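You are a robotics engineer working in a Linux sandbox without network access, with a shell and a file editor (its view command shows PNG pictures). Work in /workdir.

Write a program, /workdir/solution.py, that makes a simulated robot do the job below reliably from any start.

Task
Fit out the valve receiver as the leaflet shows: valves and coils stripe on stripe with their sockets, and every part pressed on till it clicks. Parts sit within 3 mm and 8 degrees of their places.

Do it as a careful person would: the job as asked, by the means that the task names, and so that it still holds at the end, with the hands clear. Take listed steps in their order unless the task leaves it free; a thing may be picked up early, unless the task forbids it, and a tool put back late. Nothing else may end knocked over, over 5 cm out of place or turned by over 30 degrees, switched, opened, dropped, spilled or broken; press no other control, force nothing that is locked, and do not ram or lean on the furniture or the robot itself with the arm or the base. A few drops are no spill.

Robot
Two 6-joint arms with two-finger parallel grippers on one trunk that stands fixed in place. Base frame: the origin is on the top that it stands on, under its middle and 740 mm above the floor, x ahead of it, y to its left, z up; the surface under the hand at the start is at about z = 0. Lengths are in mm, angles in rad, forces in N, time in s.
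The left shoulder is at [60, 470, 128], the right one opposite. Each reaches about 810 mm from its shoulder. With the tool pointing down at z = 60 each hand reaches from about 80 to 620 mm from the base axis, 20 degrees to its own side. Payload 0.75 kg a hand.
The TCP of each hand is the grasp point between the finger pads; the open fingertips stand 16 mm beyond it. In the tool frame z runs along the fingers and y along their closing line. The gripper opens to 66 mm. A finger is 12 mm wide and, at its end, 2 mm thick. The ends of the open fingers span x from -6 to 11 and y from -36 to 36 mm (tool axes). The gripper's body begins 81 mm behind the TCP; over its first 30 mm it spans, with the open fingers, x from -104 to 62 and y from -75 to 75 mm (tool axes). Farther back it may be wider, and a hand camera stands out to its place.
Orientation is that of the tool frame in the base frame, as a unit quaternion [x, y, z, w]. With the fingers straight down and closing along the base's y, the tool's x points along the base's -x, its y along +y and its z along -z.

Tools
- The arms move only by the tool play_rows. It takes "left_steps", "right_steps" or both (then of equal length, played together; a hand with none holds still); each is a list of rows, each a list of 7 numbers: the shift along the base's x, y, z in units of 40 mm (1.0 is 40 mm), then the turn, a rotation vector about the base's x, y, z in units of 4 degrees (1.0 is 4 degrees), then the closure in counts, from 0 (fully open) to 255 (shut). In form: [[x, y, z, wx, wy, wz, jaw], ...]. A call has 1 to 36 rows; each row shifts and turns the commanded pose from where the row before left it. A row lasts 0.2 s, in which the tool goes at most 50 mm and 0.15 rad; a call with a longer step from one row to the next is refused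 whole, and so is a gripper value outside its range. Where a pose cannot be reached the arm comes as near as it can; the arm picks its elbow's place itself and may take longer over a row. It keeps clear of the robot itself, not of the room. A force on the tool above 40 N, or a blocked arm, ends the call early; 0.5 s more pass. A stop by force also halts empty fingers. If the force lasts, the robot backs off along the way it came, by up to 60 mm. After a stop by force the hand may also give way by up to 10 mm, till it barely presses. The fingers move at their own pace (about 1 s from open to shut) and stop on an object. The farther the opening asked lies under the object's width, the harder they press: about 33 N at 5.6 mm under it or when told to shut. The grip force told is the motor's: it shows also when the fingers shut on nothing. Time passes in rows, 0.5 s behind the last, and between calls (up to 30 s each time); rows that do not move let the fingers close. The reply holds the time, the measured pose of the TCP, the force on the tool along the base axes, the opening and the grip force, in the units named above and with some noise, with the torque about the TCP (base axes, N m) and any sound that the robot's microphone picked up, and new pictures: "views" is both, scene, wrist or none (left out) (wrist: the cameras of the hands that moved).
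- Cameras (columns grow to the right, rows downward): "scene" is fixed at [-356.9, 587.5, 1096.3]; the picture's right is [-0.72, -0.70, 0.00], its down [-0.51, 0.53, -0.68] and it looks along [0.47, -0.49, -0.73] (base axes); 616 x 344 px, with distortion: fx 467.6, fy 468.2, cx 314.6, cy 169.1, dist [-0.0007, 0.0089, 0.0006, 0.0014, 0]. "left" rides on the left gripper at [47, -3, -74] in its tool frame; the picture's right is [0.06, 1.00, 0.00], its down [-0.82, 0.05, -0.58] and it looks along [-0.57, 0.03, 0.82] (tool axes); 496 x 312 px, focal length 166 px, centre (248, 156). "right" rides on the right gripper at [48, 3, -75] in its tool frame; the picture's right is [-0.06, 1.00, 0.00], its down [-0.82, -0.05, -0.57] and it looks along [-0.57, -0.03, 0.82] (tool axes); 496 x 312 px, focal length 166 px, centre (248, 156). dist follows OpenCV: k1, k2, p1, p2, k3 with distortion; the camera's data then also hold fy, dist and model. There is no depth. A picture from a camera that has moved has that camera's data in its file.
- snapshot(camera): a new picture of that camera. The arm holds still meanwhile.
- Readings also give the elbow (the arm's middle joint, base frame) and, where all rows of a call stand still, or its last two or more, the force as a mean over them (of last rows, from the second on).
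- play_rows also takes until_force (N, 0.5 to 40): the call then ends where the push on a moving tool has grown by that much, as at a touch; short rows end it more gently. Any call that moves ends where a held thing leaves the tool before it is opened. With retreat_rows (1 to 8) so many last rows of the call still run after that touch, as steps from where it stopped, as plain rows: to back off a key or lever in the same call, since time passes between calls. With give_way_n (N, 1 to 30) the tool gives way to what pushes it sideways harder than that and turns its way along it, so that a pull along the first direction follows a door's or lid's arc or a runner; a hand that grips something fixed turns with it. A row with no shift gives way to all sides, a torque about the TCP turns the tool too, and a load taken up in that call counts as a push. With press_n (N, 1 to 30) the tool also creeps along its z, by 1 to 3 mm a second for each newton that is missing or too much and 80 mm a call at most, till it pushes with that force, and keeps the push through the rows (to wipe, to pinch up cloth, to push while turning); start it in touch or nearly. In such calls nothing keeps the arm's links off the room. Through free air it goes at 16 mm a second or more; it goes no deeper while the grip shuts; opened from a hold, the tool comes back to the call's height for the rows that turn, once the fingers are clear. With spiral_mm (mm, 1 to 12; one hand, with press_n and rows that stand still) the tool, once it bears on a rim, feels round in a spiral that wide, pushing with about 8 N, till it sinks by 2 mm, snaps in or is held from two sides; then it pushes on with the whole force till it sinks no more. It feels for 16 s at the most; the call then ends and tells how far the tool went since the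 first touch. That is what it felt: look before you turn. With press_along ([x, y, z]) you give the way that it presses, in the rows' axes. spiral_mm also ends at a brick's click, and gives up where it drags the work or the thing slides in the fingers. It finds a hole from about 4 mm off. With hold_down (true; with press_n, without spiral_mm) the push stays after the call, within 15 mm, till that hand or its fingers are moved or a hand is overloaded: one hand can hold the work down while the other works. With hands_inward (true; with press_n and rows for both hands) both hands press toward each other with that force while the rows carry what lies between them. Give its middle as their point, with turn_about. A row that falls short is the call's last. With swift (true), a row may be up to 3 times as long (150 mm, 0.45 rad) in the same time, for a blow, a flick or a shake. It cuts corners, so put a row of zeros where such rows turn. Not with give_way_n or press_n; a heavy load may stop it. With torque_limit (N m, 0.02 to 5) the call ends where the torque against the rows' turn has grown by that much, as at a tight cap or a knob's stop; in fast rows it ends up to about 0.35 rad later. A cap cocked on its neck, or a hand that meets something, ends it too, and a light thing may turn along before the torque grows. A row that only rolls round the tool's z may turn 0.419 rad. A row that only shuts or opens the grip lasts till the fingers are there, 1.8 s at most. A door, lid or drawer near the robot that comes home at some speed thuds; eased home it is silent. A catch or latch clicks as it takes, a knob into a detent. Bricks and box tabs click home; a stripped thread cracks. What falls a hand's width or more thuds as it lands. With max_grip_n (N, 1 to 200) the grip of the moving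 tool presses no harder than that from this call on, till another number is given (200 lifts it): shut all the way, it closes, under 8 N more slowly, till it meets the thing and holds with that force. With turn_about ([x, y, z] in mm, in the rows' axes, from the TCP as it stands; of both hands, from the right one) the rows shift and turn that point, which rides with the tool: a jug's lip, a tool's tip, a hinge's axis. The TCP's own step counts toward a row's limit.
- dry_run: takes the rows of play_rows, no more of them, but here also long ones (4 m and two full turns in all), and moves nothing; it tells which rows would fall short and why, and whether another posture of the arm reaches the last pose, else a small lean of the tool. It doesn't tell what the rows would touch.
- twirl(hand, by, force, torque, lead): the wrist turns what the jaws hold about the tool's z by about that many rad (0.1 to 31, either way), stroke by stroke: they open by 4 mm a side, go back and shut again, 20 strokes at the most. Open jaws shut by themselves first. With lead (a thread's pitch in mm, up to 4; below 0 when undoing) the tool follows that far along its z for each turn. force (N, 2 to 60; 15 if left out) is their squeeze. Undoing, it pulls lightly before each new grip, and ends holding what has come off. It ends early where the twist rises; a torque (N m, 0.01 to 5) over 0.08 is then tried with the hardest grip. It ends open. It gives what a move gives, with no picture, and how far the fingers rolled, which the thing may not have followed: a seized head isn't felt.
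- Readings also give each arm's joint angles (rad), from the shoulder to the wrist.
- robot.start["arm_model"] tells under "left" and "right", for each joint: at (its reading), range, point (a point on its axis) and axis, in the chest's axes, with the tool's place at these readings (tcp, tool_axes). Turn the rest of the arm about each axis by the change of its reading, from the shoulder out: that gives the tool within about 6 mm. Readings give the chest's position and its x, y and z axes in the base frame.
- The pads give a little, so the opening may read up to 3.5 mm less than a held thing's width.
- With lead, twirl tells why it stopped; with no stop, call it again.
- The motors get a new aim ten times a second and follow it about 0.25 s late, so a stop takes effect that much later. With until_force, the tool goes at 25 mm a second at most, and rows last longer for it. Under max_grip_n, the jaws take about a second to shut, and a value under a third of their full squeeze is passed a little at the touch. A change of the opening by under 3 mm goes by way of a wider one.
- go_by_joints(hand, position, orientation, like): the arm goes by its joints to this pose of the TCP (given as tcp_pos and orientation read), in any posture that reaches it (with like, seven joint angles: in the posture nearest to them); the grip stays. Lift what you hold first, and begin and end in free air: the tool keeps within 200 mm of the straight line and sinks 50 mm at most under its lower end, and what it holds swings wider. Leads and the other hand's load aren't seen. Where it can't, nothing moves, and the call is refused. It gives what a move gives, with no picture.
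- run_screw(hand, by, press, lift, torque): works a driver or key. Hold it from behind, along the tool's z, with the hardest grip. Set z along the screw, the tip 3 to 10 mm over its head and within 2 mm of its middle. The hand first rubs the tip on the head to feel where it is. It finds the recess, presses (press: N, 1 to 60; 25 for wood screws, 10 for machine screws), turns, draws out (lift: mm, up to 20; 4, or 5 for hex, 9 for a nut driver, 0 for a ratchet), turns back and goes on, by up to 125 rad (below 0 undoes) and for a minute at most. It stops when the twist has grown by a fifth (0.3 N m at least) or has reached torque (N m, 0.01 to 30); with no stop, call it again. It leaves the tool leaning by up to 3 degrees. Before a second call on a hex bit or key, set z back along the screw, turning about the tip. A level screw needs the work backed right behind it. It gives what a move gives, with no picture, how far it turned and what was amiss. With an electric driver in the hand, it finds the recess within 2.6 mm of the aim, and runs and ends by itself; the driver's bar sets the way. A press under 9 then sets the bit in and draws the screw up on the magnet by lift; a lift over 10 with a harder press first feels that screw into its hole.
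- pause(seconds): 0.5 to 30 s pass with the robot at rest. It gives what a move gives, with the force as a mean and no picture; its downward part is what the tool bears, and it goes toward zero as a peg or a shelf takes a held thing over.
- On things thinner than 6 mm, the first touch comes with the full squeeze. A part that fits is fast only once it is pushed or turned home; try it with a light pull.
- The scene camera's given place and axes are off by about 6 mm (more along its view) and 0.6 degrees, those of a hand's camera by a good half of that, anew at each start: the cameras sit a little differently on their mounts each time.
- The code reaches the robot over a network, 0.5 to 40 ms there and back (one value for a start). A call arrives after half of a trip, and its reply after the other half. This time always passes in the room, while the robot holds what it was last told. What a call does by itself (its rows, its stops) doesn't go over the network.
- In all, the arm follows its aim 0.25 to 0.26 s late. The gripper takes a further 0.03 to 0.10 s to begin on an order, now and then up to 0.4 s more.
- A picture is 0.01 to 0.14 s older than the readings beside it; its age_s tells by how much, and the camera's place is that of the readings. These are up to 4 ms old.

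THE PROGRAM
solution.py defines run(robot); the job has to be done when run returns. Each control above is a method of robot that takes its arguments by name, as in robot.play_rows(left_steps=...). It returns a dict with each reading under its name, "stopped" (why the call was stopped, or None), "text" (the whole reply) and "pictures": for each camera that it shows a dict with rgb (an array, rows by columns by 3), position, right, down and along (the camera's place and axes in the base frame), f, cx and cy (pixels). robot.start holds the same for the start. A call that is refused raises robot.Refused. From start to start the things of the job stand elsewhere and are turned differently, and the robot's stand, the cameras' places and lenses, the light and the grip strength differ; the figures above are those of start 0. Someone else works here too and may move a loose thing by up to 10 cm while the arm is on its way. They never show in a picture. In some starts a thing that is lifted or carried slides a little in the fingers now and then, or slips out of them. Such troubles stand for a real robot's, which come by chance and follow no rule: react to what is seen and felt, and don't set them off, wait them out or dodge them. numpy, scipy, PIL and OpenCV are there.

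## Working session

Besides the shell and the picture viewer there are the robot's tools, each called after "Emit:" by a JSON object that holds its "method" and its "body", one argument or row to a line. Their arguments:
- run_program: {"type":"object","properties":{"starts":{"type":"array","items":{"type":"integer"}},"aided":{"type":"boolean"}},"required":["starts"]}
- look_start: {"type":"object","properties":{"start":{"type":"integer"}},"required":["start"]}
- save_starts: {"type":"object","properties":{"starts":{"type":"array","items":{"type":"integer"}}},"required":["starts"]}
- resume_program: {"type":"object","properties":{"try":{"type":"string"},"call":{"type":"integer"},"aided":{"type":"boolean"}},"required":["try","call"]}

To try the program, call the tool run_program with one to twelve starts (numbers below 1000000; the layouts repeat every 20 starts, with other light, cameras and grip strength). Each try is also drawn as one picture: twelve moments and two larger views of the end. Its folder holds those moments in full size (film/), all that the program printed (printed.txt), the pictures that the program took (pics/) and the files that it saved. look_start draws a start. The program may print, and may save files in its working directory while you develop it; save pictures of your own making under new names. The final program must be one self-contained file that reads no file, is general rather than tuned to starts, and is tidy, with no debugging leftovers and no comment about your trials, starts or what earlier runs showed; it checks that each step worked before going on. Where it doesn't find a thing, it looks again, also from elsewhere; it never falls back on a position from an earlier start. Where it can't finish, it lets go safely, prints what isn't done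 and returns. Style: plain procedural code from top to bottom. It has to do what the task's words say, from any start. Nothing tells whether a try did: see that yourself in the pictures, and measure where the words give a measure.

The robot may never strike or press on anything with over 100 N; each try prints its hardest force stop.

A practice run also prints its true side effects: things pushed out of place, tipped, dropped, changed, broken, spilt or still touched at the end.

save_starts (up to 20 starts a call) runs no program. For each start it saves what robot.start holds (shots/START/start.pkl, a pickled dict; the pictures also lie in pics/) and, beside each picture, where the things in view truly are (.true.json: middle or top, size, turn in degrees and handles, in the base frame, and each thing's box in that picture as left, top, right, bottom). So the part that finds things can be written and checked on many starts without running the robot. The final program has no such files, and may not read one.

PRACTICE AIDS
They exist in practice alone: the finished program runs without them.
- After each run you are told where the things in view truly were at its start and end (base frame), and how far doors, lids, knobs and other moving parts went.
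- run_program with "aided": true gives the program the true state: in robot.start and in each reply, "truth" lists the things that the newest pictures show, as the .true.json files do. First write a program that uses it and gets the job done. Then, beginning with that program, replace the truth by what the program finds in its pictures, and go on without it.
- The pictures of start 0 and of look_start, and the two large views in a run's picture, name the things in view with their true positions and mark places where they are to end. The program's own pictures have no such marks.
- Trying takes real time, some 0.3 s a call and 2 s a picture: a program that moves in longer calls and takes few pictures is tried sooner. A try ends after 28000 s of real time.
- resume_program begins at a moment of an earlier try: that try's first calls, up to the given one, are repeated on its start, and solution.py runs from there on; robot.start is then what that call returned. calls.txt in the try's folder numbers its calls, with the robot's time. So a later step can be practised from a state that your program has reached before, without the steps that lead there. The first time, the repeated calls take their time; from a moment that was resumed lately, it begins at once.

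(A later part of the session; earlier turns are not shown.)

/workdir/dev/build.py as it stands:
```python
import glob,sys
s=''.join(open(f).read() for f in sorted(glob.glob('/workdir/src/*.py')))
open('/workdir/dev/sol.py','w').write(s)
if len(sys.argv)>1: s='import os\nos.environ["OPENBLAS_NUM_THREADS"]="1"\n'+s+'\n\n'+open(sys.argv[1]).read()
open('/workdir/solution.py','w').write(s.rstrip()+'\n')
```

```bash
cd /workdir; cat src/10_geometry.py src/20_things.py src/30_arms.py src/40_cameras.py
```

```text
"""Fits out the valve receiver: valves, cans, coils, crystals and knobs, in the leaflet's order."""
from types import SimpleNamespace as Record

import cv2
import numpy as np

# ---------------------------------------------------------------- poses

UP = np.array([0.0, 0.0, 1.0])


def pose(rotation=np.eye(3), position=(0, 0, 0)):
    m = np.zeros(np.broadcast_shapes(rotation.shape[:-2], np.shape(position)[:-1]) + (4, 4))
    m[..., :3, :3], m[..., :3, 3], m[..., 3, 3] = rotation, position, 1
    return m


def shift(x, y, z):
    return pose(position=(x, y, z))


def turn(vector):
    return cv2.Rodrigues(np.asarray(vector, float))[0]


def turn_vector(rotation):
    sine = np.array([rotation[2, 1] - rotation[1, 2], rotation[0, 2] - rotation[2, 0],
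                     rotation[1, 0] - rotation[0, 1]]) / 2
    size, cosine = np.linalg.norm(sine), (np.trace(rotation) - 1) / 2
    if cosine < -0.99:
        return cv2.Rodrigues(np.ascontiguousarray(rotation))[0].ravel()
    return sine * np.arctan2(size, cosine) / max(size, 1e-12)


def plane_turn(a, i, j):
    m = np.zeros(np.shape(a) + (3, 3)) + np.eye(3)
    m[..., i, i], m[..., i, j], m[..., j, i], m[..., j, j] = np.cos(a), -np.sin(a), np.sin(a), np.cos(a)
    return m


def rx(a):
    return plane_turn(a, 1, 2)


def ry(a):
    return plane_turn(a, 2, 0)


def rz(a):
    return plane_turn(a, 0, 1)


def inverse(m):
    back = np.swapaxes(m[..., :3, :3], -1, -2)
    return pose(back, -(back @ m[..., :3, 3:])[..., 0])


def apply(m, points):
    origin = m[..., :3, 3] if np.ndim(points) == 1 else m[..., None, :3, 3]
    return np.asarray(points) @ np.swapaxes(m[..., :3, :3], -1, -2) + origin


def nudged(m, step):
    """m turned about its own origin by step[:3] and shifted by step[3:], in the outer axes."""
    return pose(turn(step[:3]) @ m[:3, :3], m[:3, 3] + step[3:])


def difference(a, b):
    """The step for which nudged(b, step) is a."""
    return np.r_[turn_vector(a[:3, :3] @ b[:3, :3].T), a[:3, 3] - b[:3, 3]]


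def raised(m, height):
    return shift(0, 0, height) @ m


def unit(v):
    return v / np.maximum(np.linalg.norm(v, axis=-1, keepdims=True), 1e-12)


def wrap(a):
    return (a + np.pi) % (2 * np.pi) - np.pi


def leaning(heading, lean):
    """Tool axes: fingers down, then leant towards the heading with the camera underneath (degrees)."""
    return rz(np.radians(heading)) @ ry(np.pi - np.radians(lean))


# ---------------------------------------------------------------- solids

GLASS, MIRROR = (115, 120, 118), (125, 125, 125)


def tinted(colour):
    return colour + 0.4 * (GLASS - colour)


def box(x0, x1, y0, y1, z0, z1, side=(0, 0, 0), top=None):
    return Record(round=False, pose=shift((x0 + x1) / 2, (y0 + y1) / 2, (z0 + z1) / 2),
                  size=np.array([x1 - x0, y1 - y0, z1 - z0]) / 2, side=side, top=top or side)


def cone(x, y, z0, z1, r0, r1, side=(0, 0, 0), top=None):
    return Record(round=True, pose=shift(x, y, z0), size=np.array([z1 - z0, r0, r1], float),
                  side=side, top=top or side)


def placed(m, solids):
    return [Record(round=s.round, pose=m @ s.pose, size=s.size, side=s.side, top=s.top) for s in solids]


def bounds(s):
    """Middle and radius of a ball round the solid."""
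    if s.round:
        return s.pose[:3, 3] + s.pose[:3, 2] * s.size[0] / 2, np.hypot(s.size[0] / 2, s.size[1:].max())
    return s.pose[:3, 3], np.linalg.norm(s.size)


def distance(solids, points, far=40.0):
    """Signed distance of each point from the nearest solid, up to far."""
    best = np.full(len(points), far)
    if not len(points):
        return best
    low, high = points.min(0) - far, points.max(0) + far
    for s in solids:
        middle, radius = bounds(s)
        if (middle + radius < low).any() or (middle - radius > high).any():
            continue
        p = (points - s.pose[:3, 3]) @ s.pose[:3, :3]
        if s.round:
            height, r0, r1 = s.size
            radius = r0 + (r1 - r0) * np.clip(p[:, 2] / height, 0, 1)
            out = np.stack([np.hypot(p[:, 0], p[:, 1]) - radius, np.abs(p[:, 2] - height / 2) - height / 2])
        else:
            out = (np.abs(p) - s.size).T
        best = np.minimum(best, np.sqrt((np.maximum(out, 0) ** 2).sum(0)) + np.minimum(out.max(0), 0))
    return best


def ray_hits(s, origin, rays):
    """Distance along each ray to the solid, and whether it meets an end face."""
    o = (origin - s.pose[:3, 3]) @ s.pose[:3, :3]
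    d = rays @ s.pose[:3, :3]
    d = np.where(np.abs(d) < 1e-9, 1e-9, d)
    if not s.round:
        entry = (-np.sign(d) * s.size - o) / d
        near, far = entry.max(1), ((np.sign(d) * s.size - o) / d).min(1)
        return np.where((near < far) & (near > 0), near, np.inf), entry.argmax(1) == 2
    height, r0, r1 = s.size
    slope = (r1 - r0) / height
    radius = r0 + slope * o[2]
    a = d[:, 0] ** 2 + d[:, 1] ** 2 - (slope * d[:, 2]) ** 2
    b = o[0] * d[:, 0] + o[1] * d[:, 1] - radius * slope * d[:, 2]
    root = b * b - a * (o[0] ** 2 + o[1] ** 2 - radius ** 2)
    wall = (-b - np.sqrt(np.maximum(root, 0))) / np.where(np.abs(a) < 1e-12, 1e-12, a)
    z = o[2] + wall * d[:, 2]
    wall = np.where((root > 0) & (z >= 0) & (z <= height) & (wall > 0), wall, np.inf)
    upward = d[:, 2] > 0
    end = (np.where(upward, 0, height) - o[2]) / d[:, 2]
    inside = np.hypot(o[0] + end * d[:, 0], o[1] + end * d[:, 1]) <= np.where(upward, r0, r1)
    end = np.where(inside & (end > 0), end, np.inf)
    return np.minimum(wall, end), end < wall


def cast(solids, origin, rays):
    """Distance, index and colour of the first opaque solid that each ray meets, and whether glass is before it."""
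    depth, index, colour = np.full(len(rays), np.inf), np.full(len(rays), -1), np.full((len(rays), 3), 110.0)
    glass = depth.copy()
    for i, s in enumerate(solids):
        middle, radius = bounds(s)
        to = middle - origin
        spare = to @ to - radius ** 2
        near = np.nonzero(rays @ to > np.sqrt(spare))[0] if spare > 0 else np.arange(len(rays))
        if len(near) and s.side is GLASS:
            glass[near] = np.minimum(glass[near], ray_hits(s, origin, rays[near])[0])
        elif len(near):
            t, end = ray_hits(s, origin, rays[near])
            first = t < depth[near]
            near = near[first]
            depth[near], index[near] = t[first], i
            colour[near] = np.where(end[first, None], s.top, s.side)
    return depth, index, np.where((glass < depth)[:, None], tinted(colour), colour), glass < depth


def outline(s, origin, spacing):
    """Points and tangents along the edges of the solid as seen from origin, spacing (rad) apart."""
    o = (origin - s.pose[:3, 3]) @ s.pose[:3, :3]
    step = np.clip(spacing * np.linalg.norm(o), 0.5, 12)
    lines, points, tangents = [], [np.zeros((0, 3))], [np.zeros((0, 3))]
    if s.round:
        height, r0, r1 = s.size
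        for z, r in ((0, r0), (height, r1))[int(height < 1):]:
            a = np.linspace(0, 2 * np.pi, int(np.clip(2 * np.pi * r / step, 6, 64)), endpoint=False)
            points.append(np.stack([r * np.cos(a), r * np.sin(a), z + 0 * a], 1))
            tangents.append(np.stack([-np.sin(a), np.cos(a), 0 * a], 1))
        cosine = (r0 + (r1 - r0) * o[2] / height) / max(np.hypot(o[0], o[1]), 1e-6)
        for sign in (-1, 1) if abs(cosine) < 1 else ():
            out = rz(np.arctan2(o[1], o[0]) + sign * np.arccos(cosine))[:, 0]
            lines.append((out * r0, out * r1 + UP * height))
    else:
        for along, b, c in ((0, 1, 2), (1, 2, 0), (2, 0, 1)):
            for sb, sc in ((-1, -1), (-1, 1), (1, -1), (1, 1)):
                if o[b] * sb > s.size[b] or o[c] * sc > s.size[c]:
                    middle, half = np.zeros(3), np.eye(3)[along] * s.size[along]
                    middle[b], middle[c] = sb * s.size[b], sc * s.size[c]
                    lines.append((middle - half, middle + half))
    for a, b in lines:
        count = int(min(np.linalg.norm(b - a) / step, 60))
        if count:
            points.append(a + (np.arange(count)[:, None] + 0.5) / count * (b - a))
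            tangents.append(np.tile(unit(b - a), (count, 1)))
    return apply(s.pose, np.vstack(points)), np.vstack(tangents) @ s.pose[:3, :3].T


def skin(s, step):
    """Points spread over the surface of the solid."""
    if s.round:
        height, r0, r1 = s.size
        a = np.linspace(0, 2 * np.pi, 12, endpoint=False)
        rings = [np.stack([r * np.cos(a), r * np.sin(a), t * height + 0 * a], 1)
                 for t in np.linspace(0, 1, int(height / step) + 2) for r in [r0 + (r1 - r0) * t]]
        return apply(s.pose, np.vstack(rings + [[0, 0, 0], [0, 0, height]]))
    grid = np.stack(np.meshgrid(*[np.linspace(-h, h, int(2 * h / step) + 2) for h in s.size]), -1).reshape(-1, 3)
    return apply(s.pose, grid[(np.abs(grid) > s.size - 1e-6).any(1)])


# ---------------------------------------------------------------- the receiver, from the middle of its work board

BOARD_TOP, DECK, SOCKET_TOP, HOLDER_TOP, RING_TOP, RING_FOOT = 9.0, 59.0, 74.3, 71.2, 24.3, 11.0
SOCKETS = {"V1": (58, 116), "RED": (58, 52), "V2": (58, -12), "GREEN": (0, 84), "OUTPUT": (-2, 14), "RECT": (-8, -56)}
HOLDERS = {"BLUE": (-62, 40), "YELLOW": (-62, -16)}
SHAFTS = {"GAIN": (-58, 112), "TUNE": (-58, -100)}
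RINGS = [(-5, 190), (-5, 255), (-5, -186), (-5, -252), (98, -184), (98, -250)]
SLOTS = [(-100, -252), (-100, -186)]
TABLE = [box(-150, 900, -900, 900, -40, 0, (165, 158, 140))]
PAPER = (165, 161, 152)
LEAFLET = [box(0, 193, -210, 210, 0, 4, PAPER)] + placed(pose(ry(np.radians(27)), (10.5, 0, 2)),
                                                         [box(0, 1, -210, 210, 0, 297, PAPER)])


def receiver_solids():
    """The board with its rings and slots, and the bare chassis."""
    wood, wood_side = (145, 114, 80), (60, 46, 33)
    solids = [box(-158, 158, -287.5, 287.5, 0, BOARD_TOP, (110, 85, 58), (58, 80, 100)),
              box(-87.2, 87.2, -144, 144, BOARD_TOP, DECK, (42, 47, 48), (98, 103, 99)),
              box(22.3, 81.6, -137.6, -68.6, DECK, 120, (25, 25, 25), (42, 42, 42)),
              cone(-16, -123.7, DECK, 101.4, 13, 13, (75, 75, 73), (125, 125, 122)),
              box(-155.6, -146, -55.2, 55.2, BOARD_TOP, BOARD_TOP + 0.2, (185, 185, 175))]
    for x, y in SOCKETS.values():
        solids += [cone(x, y, DECK, SOCKET_TOP, 17.5, 17.5, (32, 21, 16), (70, 48, 40)),
                   cone(x, y, SOCKET_TOP, SOCKET_TOP + 0.1, 3.9, 3.9, (10, 8, 8)),
                   cone(x - 14.1, y, SOCKET_TOP, SOCKET_TOP + 0.2, 1.9, 1.9, (190, 185, 175)),
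                   box(x - 17.9, x - 17, y - 1.7, y + 1.7, DECK + 1.5, SOCKET_TOP - 1.2, (140, 138, 130))]
    for (x, y), label in zip(HOLDERS.values(), ((48, 66, 115), (165, 128, 45))):
        solids += [box(x - 7.6, x + 7.6, y - 15, y + 15, DECK, HOLDER_TOP, (105, 100, 90), (215, 212, 197)),
                   box(x - 17, x - 11, y - 15, y + 15, DECK, DECK + 0.2, label)]
    for x, y in SHAFTS.values():
        solids += [cone(x, y, DECK, DECK + 4.6, 6.3, 6.3, (55, 46, 27), (110, 86, 40)),
                   cone(x, y, DECK + 4.6, DECK + 20.5, 2.6, 2.6, (72, 68, 60), (135, 135, 133))]
    for x, y in RINGS:
        solids += [cone(x, y, BOARD_TOP, RING_TOP, 14.9, 14.9, wood_side, wood),
                   cone(x, y, RING_TOP, RING_TOP + 0.1, 11.4, 11.4, (45, 41, 35))]
    for x, y in SLOTS:
        solids += [box(x + d - 3.5, x + d + 3.5, y - 15, y + 15, BOARD_TOP, 20.7, wood_side, wood) for d in (-5.4, 5.4)]
    return solids


# ---------------------------------------------------------------- the parts: foot at the origin, stripe towards -y

BLACK, STEEL, WHITE, COPPER = (32, 31, 30), (140, 140, 138), (200, 200, 190), (100, 50, 18)


def lathe(profile, side, top=None):
    return [cone(0, 0, z0, z1, r0, r1, side, top) for (z0, r0), (z1, r1) in zip(profile, profile[1:]) if z1 > z0]


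def octal_base(radius, colour):
    return lathe([(14.7, radius), (30.6, radius)], colour) + lathe([(1, 3.7), (14.7, 3.7)], colour)


def electrodes(low, high, width, depth, mica):
    discs = [cone(0, 0, z - 0.2, z + 0.2, mica, mica, (95, 95, 92)) for z in (low, high)]
    return discs + [box(-width / 2, width / 2, -depth / 2, depth / 2, low, high, (35, 35, 37))]


def new_kind(name, solids, hull, holds, **traits):
    """holds: heights and widths at which to grip. entry: the way from the first touch to the seat. stripe: its radius.
    symmetry: the turn after which it fits again. bite: how far the fingertips may pass its axis when it lies."""
    points = np.vstack([skin(s, 12) for s in hull])
    usual = dict(stripe=None, symmetry=360, turn_step=15, entry=13, bite=12, best_slant=24, best_height=21,
                 pins=14.7, length=points[:, 2].max(), widest=2 * points[:, 0].max(), lying=points[:, 1].max())
    return Record(name=name, solids=solids, hull=hull, points=points, holds=holds, **{**usual, **traits})


def small_valve():
    solids = (octal_base(15.25, BLACK) + lathe([(30.6, 14.2), (70.8, 14.1), (75.5, 12.8)], GLASS)
              + electrodes(41.2, 66.5, 12.7, 7, 9) + lathe([(75.5, 12.7), (79.6, 9.3), (82.1, 3.7)], (60, 62, 63)))
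    hull = lathe([(0, 10), (14, 10), (14, 15), (30, 15), (30, 14), (72, 14), (82, 7)], BLACK)
    return new_kind("small valve", solids, hull, [(23, 30), (38, 28), (52, 28), (65, 28)], stripe=15.7)


def tall_valve():
    bulb = [(30.6, 15.3), (50, 20), (64, 22.2), (78, 20), (91, 15.3), (102, 14.4)]
    solids = (octal_base(16.6, (75, 36, 28)) + lathe(bulb, GLASS) + electrodes(40.8, 82.2, 20, 10, 13.1)
              + lathe([(102, 14.3), (109, 10.5), (112, 5)], (60, 62, 63)))
    hull = lathe([(0, 10), (14, 10), (14, 16.5), (34, 16.5)] + bulb[1:] + [(112, 8)], BLACK)
    return new_kind("tall valve", solids, hull, [(23, 33), (64, 44), (96, 29.5)], stripe=17)


def metal_valve():
    body = [(30.6, 16.5), (33.7, 16.5), (33.7, 12.9), (81, 12.9), (84.3, 10.8)]
    hull = lathe([(0, 10), (14, 10), (14, 15), (30.6, 15)] + body, BLACK)
    return new_kind("black metal valve", octal_base(15.3, BLACK) + lathe(body, BLACK), hull,
                    [(22, 30.3), (46, 26), (60, 26), (73, 26)], stripe=15.7)


def coil(name, colour, winding):
    solids = (octal_base(15.3, colour) + lathe([(30.6, 15), (78, 15), (78, 16.8), (80.3, 16.8)], colour)
              + lathe([(z, 15.4) for z in winding], COPPER))
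    hull = lathe([(0, 10), (14, 10), (14, 15), (77, 15), (77, 16.5), (80, 16.5)], BLACK)
    return new_kind(name, solids, hull, [(23, 30), (37, 30), (52, 30), (66, 30)], stripe=15.7)


def crystal(name, colour):
    solids = [box(-10.1, 10.1, -4.8, 4.8, 10.2, 38.8, colour), box(-7.8, 7.8, -5, 5, 16.4, 35.1, MIRROR)]
    solids += [cone(x, 0, 0.3, 10.2, 0.8, 0.8, MIRROR) for x in (-6.2, 6.2)]
    return new_kind(name, solids, [solids[0], box(-7, 7, -2, 2, 0, 10)], [(18, 20), (24, 20), (31, 20)],
                    symmetry=180, turn_step=90, pins=10.2, entry=9.5, bite=3.2, best_slant=45, best_height=24)


def can():
    solids = lathe([(0, 21.1), (91.5, 21.1), (93, 19.5)], MIRROR)
< truncated lines 334-556 >
... * SWOOP), move(np.cross(UP, outward(hand)) * sway)
    nudge(hand, [up, difference(goal, tool(hand)) + aside, -aside - up / 4] + [-up / 4] * 3 + [STILL])
    hand.slack = np.clip(np.linalg.solve(jacobian(hand.side, read_joints(hand)), -up), -JOINT_PLAY, JOINT_PLAY)
    borne = hand.idle + push(hand)
    hand.idle = min(borne, 4)
    return not world.reading["stopped"] and borne < 9 and np.linalg.norm(tool(hand)[:3, 3] - goal[:3, 3]) < 26


def set_opening(hand, width):
    hand.jaw = jaw_count(width)
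    nudge(hand, [STILL] * 2, max_grip_n=200)


# ---------------------------------------------------------------- pictures and edges

FOCAL, CENTRE, WIDTH, HEIGHT = 166.0, np.array([247.5, 155.5]), 496, 312
# straight stretches of the outline of the finger on the +y side, with the finger to their one side
FINGER_RIM = np.array([[[0.4, 0, 15.5], [7.2, 0.1, 15.7]], [[8.9, 3.2, 13.9], [15.3, 15.5, -16.4]],
                       [[24.8, 10.5, -44], [26, 23.4, -44.1]], [[-22, 5.9, -43.4], [-2.1, 0.3, 12.7]],
                       [[10.3, 6.1, -41.9], [8.7, 5.8, -34.9]], [[17.8, 7.4, -51.3], [10.8, 6.8, -43.8]],
                       [[3.5, 7.4, -56.3], [14.9, 7.6, -56.1]]])


def project(camera, points):
    p = (np.asarray(points) - camera[:3, 3]) @ camera[:3, :3]
    return p[..., :2] / np.maximum(p[..., 2:], 1e-3) * FOCAL + CENTRE


def rays_of(camera, pixels):
    return unit(np.concatenate([(pixels - CENTRE) / FOCAL, np.ones(pixels.shape[:-1] + (1,))], -1) @ camera[:3, :3].T)


def log_colour(rgb):
    return np.log(np.asarray(rgb, np.float32) + 20)


def sample(image, pixels):
    flat = np.clip(pixels, -9, 9999).astype(np.float32).reshape(-1, 2)
    if not len(flat):
        return np.zeros(pixels.shape[:-1] + image.shape[2:], image.dtype)
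    grid = np.vstack([flat, np.zeros((-len(flat) % 256, 2), np.float32)]).reshape(-1, 256, 2)
    values = cv2.remap(image, grid, None, cv2.INTER_LINEAR, borderMode=cv2.BORDER_REPLICATE)
    return values.reshape((-1,) + image.shape[2:])[:len(flat)].reshape(pixels.shape[:-1] + image.shape[2:])


def finger_mask(camera_mount, width, margin=2):
    """1 where the picture shows a finger, and along the picture's border."""
    mask = np.zeros((HEIGHT, WIDTH), np.uint8)
    corners = np.array([[(x, y + width / 2, z) for x in (x0, x1) for y in (y0, y1)] for z, x0, x1, y0, y1 in FINGER])
    corners[0, :, 0] += [2, 2, -1, -1]
    corners[1:3, :, 0] += [2, 2, -1, -1]
    for sign in (-1, 1):
        for pair in zip(corners, corners[1:]):
            pixels = np.clip(project(camera_mount, np.vstack(pair) * [1, sign, 1]), -3000, 3000)
            cv2.fillConvexPoly(mask, cv2.convexHull(np.rint(pixels).astype(np.int32)), 1)
    mask = cv2.dilate(mask, np.ones((2 * margin + 1,) * 2))
    mask[:2] = mask[-2:] = mask[:, :2] = mask[:, -2:] = 1
    return mask.astype(np.float32)


def model_edges(own, others, camera, mask, spacing=3.0):
    """The visible edge points of own, their outward normals in the picture, and what lies inside and outside."""
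    origin = camera[:3, 3]
    pieces = [outline(s, origin, spacing / FOCAL) for s in own]
    points, tangents = np.vstack([p[0] for p in pieces]), np.vstack([p[1] for p in pieces])
    owner = np.concatenate([np.full(len(p[0]), i) for i, p in enumerate(pieces)])
    pixels = project(camera, points)
    keep = ((points - origin) @ camera[:3, 2] > 15) & (sample(mask, pixels) < 0.1)
    points, tangents, owner, pixels = points[keep], tangents[keep], owner[keep], pixels[keep]
    normals = unit(project(camera, points + 0.1 * tangents) - pixels)[:, ::-1] * [-1, 1]
    rays = rays_of(camera, np.vstack([pixels, pixels - 0.8 * normals, pixels + 0.8 * normals]))
    depth, index, colour, glassy = (a.reshape((3, len(points)) + a.shape[1:]) for a in cast(own + others, origin, rays))
    clear, shiny = np.array([(s.side is GLASS, s.side is MIRROR) for s in own])[owner].T
    flip, i = np.where(clear, glassy[2], index[2] == owner), np.arange(len(points))
    inner, outer = (1 + flip, i), (2 - flip, i)
    foreign = (index[outer] < 0) | (index[outer] >= len(own))
    stark = np.linalg.norm(log_colour(colour[1]) - log_colour(colour[2]), axis=1) > 0.1
    keep = np.where(clear, glassy[inner] & ~glassy[outer] & (index[1] == index[2]) & foreign,
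                    (index[inner] == owner) & (foreign | stark | shiny & (index[1] != index[2])))
    keep &= depth[0] > np.linalg.norm(points - origin, axis=1) - 1
    edges = dict(points=points, normals=np.where(flip[:, None], -normals, normals), inner=colour[inner],
                 outer=colour[outer], foreign=foreign, clear=clear, shiny=shiny, owner=owner)
    return Record(**{name: values[keep] for name, values in edges.items()})


def find_edges(image, pixels, edges, reach):
    """Offset along each normal to the edge that is most like the expected one, a weight for it, and how well such an
    edge would show there. What lies behind the model is taken from the picture."""
    offsets = np.arange(-reach - 2.5, reach + 2.51, 0.5)
    profile = sample(image, pixels[:, None] + offsets[None, :, None] * edges.normals[:, None])
    logs, behind, offsets = log_colour(profile), profile[:, 8:], offsets[4:-4]
    contrast, change = logs[:, 6:-2] - logs[:, 2:-6], profile[:, 5:-3] - profile[:, 3:-5]
    steps = (np.where(edges.foreign[:, None, None], logs[:, 8:], log_colour(edges.outer)[:, None])
             - log_colour(np.where(edges.clear[:, None, None], tinted(behind), edges.inner[:, None])))
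    steps = np.where(edges.shiny[:, None, None], 0.45 * unit(contrast), steps)
    size, wanted = np.linalg.norm(steps, axis=2), unit(steps)
    along, slope = (contrast * wanted).sum(2), (change * wanted).sum(2)
    fit = along - 0.5 * np.sqrt(np.maximum((contrast ** 2).sum(2) - along ** 2, 0))
    likeness = np.minimum(fit / (0.5 * np.maximum(size, 0.25)), 1.2)
    peak = (slope[:, 1:-1] >= slope[:, :-2]) & (slope[:, 1:-1] > slope[:, 2:])
    score = peak * likeness[:, 1:-1] * np.exp(-(offsets[1:-1] / reach) ** 2)
    i, k = np.arange(len(pixels)), score.argmax(1) + 1
    a, b, c = slope[i, k - 1], slope[i, k], slope[i, k + 1]
    found = offsets[k] + 0.5 * np.clip(0.5 * (a - c) / np.minimum(a - 2 * b + c, -1e-6), -1, 1)
    weight = np.clip(2 * likeness[i, k] - 0.4, 0, 1) * (score.max(1) > 0)
    return found, weight, np.maximum(np.clip(size[:, len(offsets) // 2] / 0.35, 0, 1) ** 2, weight)


def edge_motion(camera, points, normals, pivot):
    """How far each edge point moves along its normal when it is nudged about the pivot."""
    p = (points - camera[:3, 3]) @ camera[:3, :3]
    slope = np.c_[normals, -(normals * p[:, :2]).sum(1) / p[:, 2]] * FOCAL / p[:, 2:] @ camera[:3, :3].T
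    return np.c_[np.cross(points - pivot, slope), slope]


def robust_step(motion, found, weight, reach, stiffness, strain):
    """The step that best explains the edge offsets, against a spring that is already strained."""
    step = np.zeros(motion.shape[1])
    for _ in range(4):
        trust = weight / (1 + ((found - motion @ step) / (0.3 * reach)) ** 2) ** 2
        information = motion.T @ (motion * trust[:, None])
        step = np.linalg.solve(information + stiffness, motion.T @ (trust * found) - stiffness @ strain)
    return step, trust, information


def coarse_turn(image, pixels, edges, reach):
    """The turn of the camera, up to reach degrees, that lays the most model edges on edges of the picture."""
    soft = cv2.GaussianBlur(log_colour(image), (0, 0), 1.2)
    gradient = np.dstack([cv2.Sobel(soft, -1, 1, 0), cv2.Sobel(soft, -1, 0, 1)]) / 8
    some = slice(None, None, len(pixels) // 300 + 1)
    steps, normals = (log_colour(edges.outer) - log_colour(edges.inner))[some], edges.normals[some]
    wanted = (np.c_[steps * normals[:, :1], steps * normals[:, 1:]] / (0.2 * (steps ** 2).sum(1) + 0.004)[:, None])
    rays = rays_of(np.eye(4), pixels[some])
    pans = np.radians(np.arange(-reach, reach + 0.01, 0.7))
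    best = (-1, None)
    for roll in np.radians(np.arange(-reach, reach + 0.01, 1.5)):
        turns = np.array([turn((a, b, roll)) for a in pans for b in pans])
        spots = np.rint(project(np.eye(4), np.einsum("rij,nj->rni", turns, rays))).astype(int)
        seen = gradient[np.clip(spots[..., 1], 0, HEIGHT - 1), np.clip(spots[..., 0], 0, WIDTH - 1)]
        scores = np.clip(np.einsum("rnk,nk->rn", seen, wanted.astype(np.float32)), -0.3, 1).mean(1)
        best = max(best, (scores.max(), turns[scores.argmax()].T), key=lambda pair: pair[0])
    return best[1]


# ---------------------------------------------------------------- calibration

# how far a hand's errors seem to change if the board slides on the table
BOARD_SLIDE = np.diag(np.r_[np.zeros(8), 0.015, 7, 7, np.zeros(7)] ** 2)


def new_hand(side):
    picture = robot.start["pictures"][side]
    camera = pose(turn(turn_vector(np.c_[picture["right"], picture["down"], picture["along"]])), picture["position"])
    spread = np.r_[np.radians([1.0, 1.0, 1.0, 3.0, 2.0, 4.0]), np.radians([0.8, 0.8, 1.0]), [16, 16, 4],
                   np.radians([0.4, 0.4, 0.4]), [4, 3, 4]]
    hand = Record(side=side, mount=inverse(tool_pose(robot.start, side)) @ camera, errors=np.zeros(18),
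                  covariance=np.diag(spread ** 2), slack=np.zeros(6), idle=0.0, jaw=0.0, held=None, grip=np.eye(4))
    calibrate_mount(hand, picture["rgb"])
    return hand


def learn(hand, sensitivity, innovation, noise):
    """One Kalman update of the hand's errors."""
    gain = hand.covariance @ sensitivity.T @ np.linalg.inv(sensitivity @ hand.covariance @ sensitivity.T + noise)
    hand.errors = hand.errors + gain @ innovation
    hand.covariance = (np.eye(18) - gain @ sensitivity) @ hand.covariance


def calibrate_mount(hand, rgb):
    """Finds how the camera sits on the hand from the outline of the open fingers."""
    image = rgb.astype(np.float32)
    along = FINGER_RIM[:, 1] - FINGER_RIM[:, 0]
    points = (FINGER_RIM[:, :1] + np.linspace(0, 1, 12)[:, None] * along[:, None]).reshape(-1, 3)
    points, along = points + [0, FULL_OPENING / 2, 0], np.repeat(along, 12, 0)
    points, along = np.vstack([points, points * [1, -1, 1]]), np.vstack([along, along * [-1, 1, -1]])
    stiffness, fits = np.diag([1e4] * 3 + [0.05] * 3), []
    for start in [(0, 0, 0)] + [tuple(7 * sign * axis) for axis in np.eye(3) for sign in (-1, 1)]:
        camera = shift(*start) @ hand.mount
        for reach in (20, 14, 9, 6, 4, 2):
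            pixels = project(camera, points)
            normals = unit(project(camera, points + 0.01 * along) - pixels)[:, ::-1] * [1, -1]
            edges = Record(normals=normals, inner=0 * normals[:, :1] + BLACK, outer=0 * normals[:, :1] + (85, 85, 85),
                           **dict.fromkeys(("foreign", "clear", "shiny"), np.zeros(len(points), bool)))
            found, weight, _ = find_edges(image, pixels, edges, reach)
            weight = weight * ((pixels > 2) & (pixels < [WIDTH - 3, HEIGHT - 3])).all(1)
            step, trust, information = robust_step(-edge_motion(camera, points, normals, camera[:3, 3]), found,
                                                   weight, reach, stiffness, difference(camera, hand.mount))
            camera = nudged(camera, step)
        fits.append((trust.mean(), camera, information))
    quality, camera, information = max(fits, key=lambda fit: fit[0])
    if quality > 0.35:
        noise = 3 * np.linalg.inv(information + stiffness) + np.diag([0.002] * 3 + [0.3] * 3) ** 2
        learn(hand, np.eye(18)[12:], difference(camera, mount(hand)), noise)


def fit_camera(view, camera, doubt, others, mask):
    """Lays the receiver's edges on the view's from this pose of its camera on. Returns how well they lie there, the
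    pose, and what the fit tells about it."""
    stiffness, reaches = np.linalg.inv(2 * doubt), (3, 2, 1.5)
    edges = model_edges(world.receiver, others, camera, mask)
    if len(edges.points) < 100:
        return 0.0, camera, stiffness
    blur = np.degrees(np.sqrt(np.diag(doubt)[:3].max() + np.diag(doubt)[3:].max() / 200 ** 2))
    if blur > 0.5:
        camera = camera @ pose(coarse_turn(view.image, project(camera, edges.points), edges, min(11, 1 + 2.5 * blur)))
        reaches = (6, 5, 4, 3, 2, 1.5)
    for reach in reaches:
        if reach in (6, 4):
            edges = model_edges(world.receiver, others, camera, mask)
        found, weight, _ = find_edges(view.image, project(camera, edges.points), edges, reach)
        step, trust, information = robust_step(-edge_motion(camera, edges.points, edges.normals, camera[:3, 3]),
                                               found, weight, reach, stiffness, difference(camera, view.camera))
        camera = nudged(camera, step)
    return trust.sum() / max(len(trust), 160), camera, information + stiffness


def locate_camera(hand, rgb):
    """The view of this picture, with the camera's pose fitted to the receiver; the hand learns from the fit."""
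    q = read_joints(hand)
    expected = tool_at(hand, q) @ mount(hand)
    sensitivity = np.stack([difference(tool_at(hand, q, e) @ mount(hand, e), expected) / 1e-4
                            for e in hand.errors + 1e-4 * np.eye(18)], 1)
    scatter = np.diag([0.002] * 3 + [0.6] * 3) ** 2
    doubt = sensitivity @ hand.covariance @ sensitivity.T + scatter
    view = Record(image=rgb.astype(np.float32), camera=expected, hand=hand, joints=q, mount=mount(hand),
                  mask=finger_mask(mount(hand), opening(hand)))
    mask = view.mask.copy()
    if hand.held:
        pixels = project(mount(hand), apply(hand.grip, hand.held.kind.points))
        hull = cv2.convexHull(np.rint(np.clip(pixels, -3000, 3000)).astype(np.int32))
        cv2.fillConvexPoly(mask, hull, 1)
        cv2.polylines(mask, [hull], True, 1, 9)
    shifts = np.vstack([[0, 0, 0], rz(np.radians(np.arange(0, 360, 60))) @ [25, 0, 0]])[:7 if doubt[3, 3] > 100 else 1]
    view.quality, camera, information = max((fit_camera(view, start, doubt, part_solids() + TABLE, mask)
                                             for start in pose(position=shifts) @ expected), key=lambda fit: fit[0])
    if view.quality < 0.25 and doubt[3, 3] < 10:
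        fit = fit_camera(view, expected, doubt + sensitivity @ BOARD_SLIDE @ sensitivity.T, part_solids() + TABLE, mask)
        if fit[0] > 0.42:
            note("BOARD SLID", view.quality, fit[0], difference(fit[1], expected)[3:])
            view.quality, camera, information = fit
            for each in world.hands.values():
                each.covariance = each.covariance + BOARD_SLIDE
    if view.quality > 0.25:
        view.camera = camera
        learn(hand, sensitivity, difference(camera, expected), scatter + 4 * np.linalg.inv(information))
        view.mount = mount(hand)
    return view


def look(hand):
    picture = take_reply(robot.snapshot(camera=hand.side))["pictures"][hand.side]
    view = locate_camera(hand, picture["rgb"])
    set_against(view)
    return view
```

```bash
cd /workdir; python3 dev/build.py dev/dbg.py; sed -n 105,136p src/20_things.py; cat src/30_arms.py
```

```text
def can():
    solids = lathe([(0, 21.1), (91.5, 21.1), (93, 19.5)], MIRROR)
    return new_kind("screening can", solids, solids, [(22, 42), (38, 42), (54, 42), (70, 42)], symmetry=15, entry=86, pins=0,
                    best_slant=32, best_height=50)


def knob():
    body = lathe([(0, 15), (17, 14.7), (21, 12.3)], BLACK)
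    return new_kind("fluted knob", body + lathe([(21, 8.5), (21.2, 8.5)], STEEL), body, [(10, 30)], symmetry=15,
                    entry=14, pins=0.1, best_slant=20, best_height=7)


KINDS = {kind.name: kind for kind in (
    small_valve(), can(), coil("green coil", (28, 85, 42), (37.5, 47)), coil("red coil", (140, 36, 32), (37.2, 55.2)),
    metal_valve(), tall_valve(), crystal("yellow crystal", (140, 108, 25)), crystal("blue crystal", (30, 44, 100)),
    knob())}

# the leaflet's steps: which kind goes where, and how high its foot then is
STEPS = [("small valve", SOCKETS["V1"], 61), ("small valve", SOCKETS["V2"], 61),
         ("screening can", SOCKETS["V1"], 59), ("screening can", SOCKETS["V2"], 59),
         ("red coil", SOCKETS["RED"], 61), ("green coil", SOCKETS["GREEN"], 61),
         ("tall valve", SOCKETS["OUTPUT"], 61), ("black metal valve", SOCKETS["RECT"], 61),
         ("yellow crystal", HOLDERS["YELLOW"], 61.7), ("blue crystal", HOLDERS["BLUE"], 61.7),
         ("fluted knob", SHAFTS["GAIN"], 65.8), ("fluted knob", SHAFTS["TUNE"], 65.8)]


def new_part(kind, m):
    """evidence: for a stripe at each degree round it. promise, ends: how sure its pose is, and which end is which."""
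    return Record(kind=kind, pose=m, stripe=0.0, evidence=np.zeros(360), views=[], hand=None, seated=False,
                  lost=False, trusted=False, promise=0.0, ends=0.0, failures=[])


# ---------------------------------------------------------------- arms

SHOULDERS = {"left": np.array([60.0, 470, 128]), "right": np.array([60.0, -470, 128])}
UPPER_ARM, FOREARM, HAND_LENGTH = np.array([59.55, 0, 300]), 300.0, 199.75
JOINT_LOW = np.array([-2.6, -1.7, 0.55, -2.9, 0.3, -2.95])
JOINT_HIGH = np.array([2.6, 1.17, 2.75, 2.9, 2.13, 2.95])
JOINT_PLAY = np.array([0.004, 0.014, 0.009, 0.004, 0.0045, 0.0045])
JOINT_STIFFNESS = np.array([100e3, 240e3, 380e3, 70e3, 110e3, 9e3])
FULL_OPENING, SWOOP, STILL = 66.0, 24.0, np.zeros(6)
HAND_BODY = [box(-32, 30, -75, 75, -116, -81), box(34, 62, -14, 14, -97, -71),
             box(-110, -58, -22, 22, -146, -97), box(-38, 38, -38, 38, -215, -116)]
BODY_POINTS = np.vstack([skin(s, 22) for s in HAND_BODY])
# cross-sections of a finger: z, x from and to, y from and to beyond half the opening
FINGER = np.array([[16, -3, 10, 0, 2.5], [8, -6, 11, 0.7, 5.5], [0, -8, 13, 1.5, 9], [-12, -12, 15, 2.7, 14],
                   [-26, -16, 18, 4, 19.5], [-39, -21, 21, 5.5, 25], [-48, -25, 27, 6.5, 27],
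                   [-58, -25, 25, 7.5, 28], [-70, -23, 21, 8, 28]])
FINGER_POINTS = np.array([(x, y, z) for z, x0, x1, y0, y1 in FINGER for x in (x0, (x0 + x1) / 2, x1)
                          for y in (y0, y1)])

robot = None
world = Record(reading={}, sounds=[], hands={}, parts=[], missing=[name for name, _, _ in STEPS], board=None,
               receiver=[], fixtures=[], heights=None)


def forward(side, q):
    upper = rz(q[..., 0]) @ ry(q[..., 1])
    fore = upper @ ry(q[..., 2])
    rotation = fore @ rz(q[..., 3]) @ ry(q[..., 4]) @ rz(q[..., 5])
    return pose(rotation, SHOULDERS[side] + upper @ UPPER_ARM + fore[..., 2] * FOREARM + rotation[..., 2] * HAND_LENGTH)


def backward(side, m):
    """Joint angles (elbow up) for tool poses; the elbow is straight where the arm is too short."""
    x, y, z = np.moveaxis(m[..., :3, 3] - HAND_LENGTH * m[..., :3, 2] - SHOULDERS[side], -1, 0)
    upper, offset = np.linalg.norm(UPPER_ARM), np.arctan2(UPPER_ARM[0], UPPER_ARM[2])
    cosine = np.clip((x * x + y * y + z * z - upper ** 2 - FOREARM ** 2) / (2 * upper * FOREARM), -1, 1)
    waist, bend = np.arctan2(y, x), np.arccos(cosine)
    shoulder = np.arctan2(np.hypot(x, y), z) - offset - np.arctan2(FOREARM * np.sin(bend), upper + FOREARM * cosine)
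    w = ry(-shoulder - bend - offset) @ rz(-waist) @ m[..., :3, :3]
    return np.stack([waist, shoulder, bend + offset, np.arctan2(w[..., 1, 2], w[..., 0, 2]),
                     np.arccos(np.clip(w[..., 2, 2], -1, 1)), np.arctan2(w[..., 2, 1], -w[..., 2, 0])], -1)


def tool_pose(reading, side):
    quaternion = unit(np.array(reading[side + "_orientation"]))
    half = np.arctan2(np.linalg.norm(quaternion[:3]), quaternion[3])
    return pose(turn(2 * half * unit(quaternion[:3])), reading[side + "_tcp_pos"])


def jacobian(side, q):
    """How the tool is nudged by each joint."""
    upper, fore = rz(q[0]) @ ry(q[1]), rz(q[0]) @ ry(q[1] + q[2])
    tip = forward(side, q)
    axes = np.array([UP, upper[:, 1], upper[:, 1], fore[:, 2], (fore @ rz(q[3]))[:, 1], tip[:3, 2]])
    wrist = tip[:3, 3] - HAND_LENGTH * tip[:3, 2]
    points = np.array([SHOULDERS[side]] * 2 + [SHOULDERS[side] + upper @ UPPER_ARM] + [wrist] * 3)
    return np.vstack([axes.T, np.cross(axes, tip[:3, 3] - points).T])


def read_joints(hand):
    """The joint angles, refined by the more exact reading of the tool's position."""
    q = np.array(world.reading[hand.side + "_joint angles"])[[0, 1, 3, 4, 5, 6]]
    if hand.side == "left":
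        q = q * [-1, 1, 1, -1, 1, -1]
    weight = np.array([1, 1, 1, 0.008, 0.008, 0.008])
    slope = jacobian(hand.side, q) * weight[:, None]
    miss = difference(tool_pose(world.reading, hand.side), forward(hand.side, q)) * weight
    return q + np.linalg.solve(slope.T @ slope + np.eye(6), slope.T @ miss)


def opening(hand):
    return world.reading[hand.side + "_gripper_width"]


def base_error(hand, errors):
    return nudged(shift(*SHOULDERS[hand.side]), errors[6:12]) @ shift(*-SHOULDERS[hand.side])


def tool_at(hand, q, errors=None):
    """Where the tool truly is at these readings. errors: of the joints, the arm's base and the camera's mount."""
    errors = hand.errors if errors is None else errors
    return base_error(hand, errors) @ forward(hand.side, q + errors[:6])


def tool(hand):
    return tool_at(hand, read_joints(hand))


def mount(hand, errors=None):
    return nudged(hand.mount, (hand.errors if errors is None else errors)[12:])


def joints_for(hand, m):
    """The readings at which the tool truly is at m."""
    return backward(hand.side, inverse(base_error(hand, hand.errors)) @ m) - hand.errors[:6]


def leeway(q):
    """How far the joints are from the nearest end of their ranges."""
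    return np.minimum(q - JOINT_LOW, JOINT_HIGH - q).min(-1)


def finger_points(width):
    one = FINGER_POINTS + np.multiply.outer(width, [[0, 0.5, 0]])
    return np.concatenate([one, one * [1, -1, 1]], -2)


def jaw_count(width):
    return float(np.clip(255 * (1 - width / FULL_OPENING), 0, 255))


def take_reply(reply):
    world.reading = {**world.reading, "stopped": None, **reply}
    world.sounds += str(reply.get("heard") or "").split(",")
    return world.reading


def play(hand, rows, **options):
    return take_reply(robot.play_rows(**{hand.side + "_steps": rows}, **options))


def drive(hand, path, rest=0, **options):
    """Plays a path of joint readings, leading each joint by its play so that friction does not hold it back."""
    q = read_joints(hand)
    for start in range(0, len(path), 32):
        before, slack, rows = q, hand.slack, []
        aim = forward(hand.side, q + slack)
        for target in path[start:start + 32]:
            moving = np.abs(target - q) > 0.0006
            slack = np.where(moving, np.sign(target - q) * JOINT_PLAY, slack)
            q = np.where(moving, target, q)
            step = difference(forward(hand.side, q + slack), aim)
            aim = forward(hand.side, q + slack)
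            count = int(max(np.linalg.norm(step[:3]) / 0.148, np.linalg.norm(step[3:]) / 49.5)) + 1
            rows += [[*step[3:] / 40 / count, *np.degrees(step[:3]) / 4 / count, hand.jaw]] * count
        rows += [[0, 0, 0, 0, 0, 0, hand.jaw]] * rest * (start + 32 >= len(path))
        for first in range(0, len(rows), 36):
            if play(hand, rows[first:first + 36], **options)["stopped"]:
                break
        reached = read_joints(hand)
        hand.slack = np.where(np.abs(reached - before) > 0.03, slack,
                              np.clip(slack + q - reached, -1.2 * JOINT_PLAY, 1.2 * JOINT_PLAY))
        if world.reading["stopped"]:
            return False
        q = reached
    return True


def line_path(hand, start, goal, step=25.0):
    """Joint readings along a straight line of the tool, or None if the arm cannot follow it."""
    change = difference(goal, start)
    count = int(max(np.linalg.norm(change[3:]) / step, np.linalg.norm(change[:3]) / (0.004 * step))) + 1
    path = joints_for(hand, np.array([nudged(start, change * i / count) for i in range(count + 1)]))
    return list(path[1:]) if leeway(path[1:]).min() > 0 and np.abs(np.diff(path, axis=0)).max() < 0.6 else None


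def joint_path(hand, start, goal):
    poses = forward(hand.side, np.linspace(start, goal, 7))
    steps = np.array([difference(a, b) for a, b in zip(poses, poses[1:])])
    count = int(6 * max(np.linalg.norm(steps[:, :3], axis=1).max() / 0.13,
                        np.linalg.norm(steps[:, 3:], axis=1).max() / 42)) + 1
    return list(np.linspace(start, goal, count + 1)[1:])


def move(step):
    return np.r_[0, 0, 0, step]


def nudge(hand, steps, **options):
    """Plays steps of the tool, each a turn and a shift in the base's axes."""
    rows = []
    for step in steps:
        count = int(max(np.linalg.norm(step[:3]) / 0.135, np.linalg.norm(step[3:]) / 30)) + 1
        rows += [[*step[3:] / 40 / count, *np.degrees(step[:3]) / 4 / count, hand.jaw]] * count
    return play(hand, rows, **options)


def push(hand):
    """How much more the tool is borne than when it last came down freely."""
    return world.reading[hand.side + "_ft_force"][2] - hand.idle


def outward(hand):
    return unit((tool(hand)[:3, 3] - SHOULDERS[hand.side]) * [1, 1, 0])


def swoop(hand, goal, sway):
    """Rises and comes down again on goal; coming the same way each time, the joints' friction repeats itself. Tells
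    whether the tool got near without meeting anything."""
    way = joints_for(hand, np.array([raised(tool(hand), SWOOP), raised(goal, SWOOP), goal]))
    if leeway(way + [0, 0, 0.1, 0, 0, 0]).min() < -0.03 or np.abs(way - read_joints(hand)).max() > 0.8:
        return False
    up, aside = move(UP * SWOOP), move(np.cross(UP, outward(hand)) * sway)
    nudge(hand, [up, difference(goal, tool(hand)) + aside, -aside - up / 4] + [-up / 4] * 3 + [STILL])
    hand.slack = np.clip(np.linalg.solve(jacobian(hand.side, read_joints(hand)), -up), -JOINT_PLAY, JOINT_PLAY)
    borne = hand.idle + push(hand)
    hand.idle = min(borne, 4)
    return not world.reading["stopped"] and borne < 9 and np.linalg.norm(tool(hand)[:3, 3] - goal[:3, 3]) < 26


def set_opening(hand, width):
    hand.jaw = jaw_count(width)
    nudge(hand, [STILL] * 2, max_grip_n=200)
```

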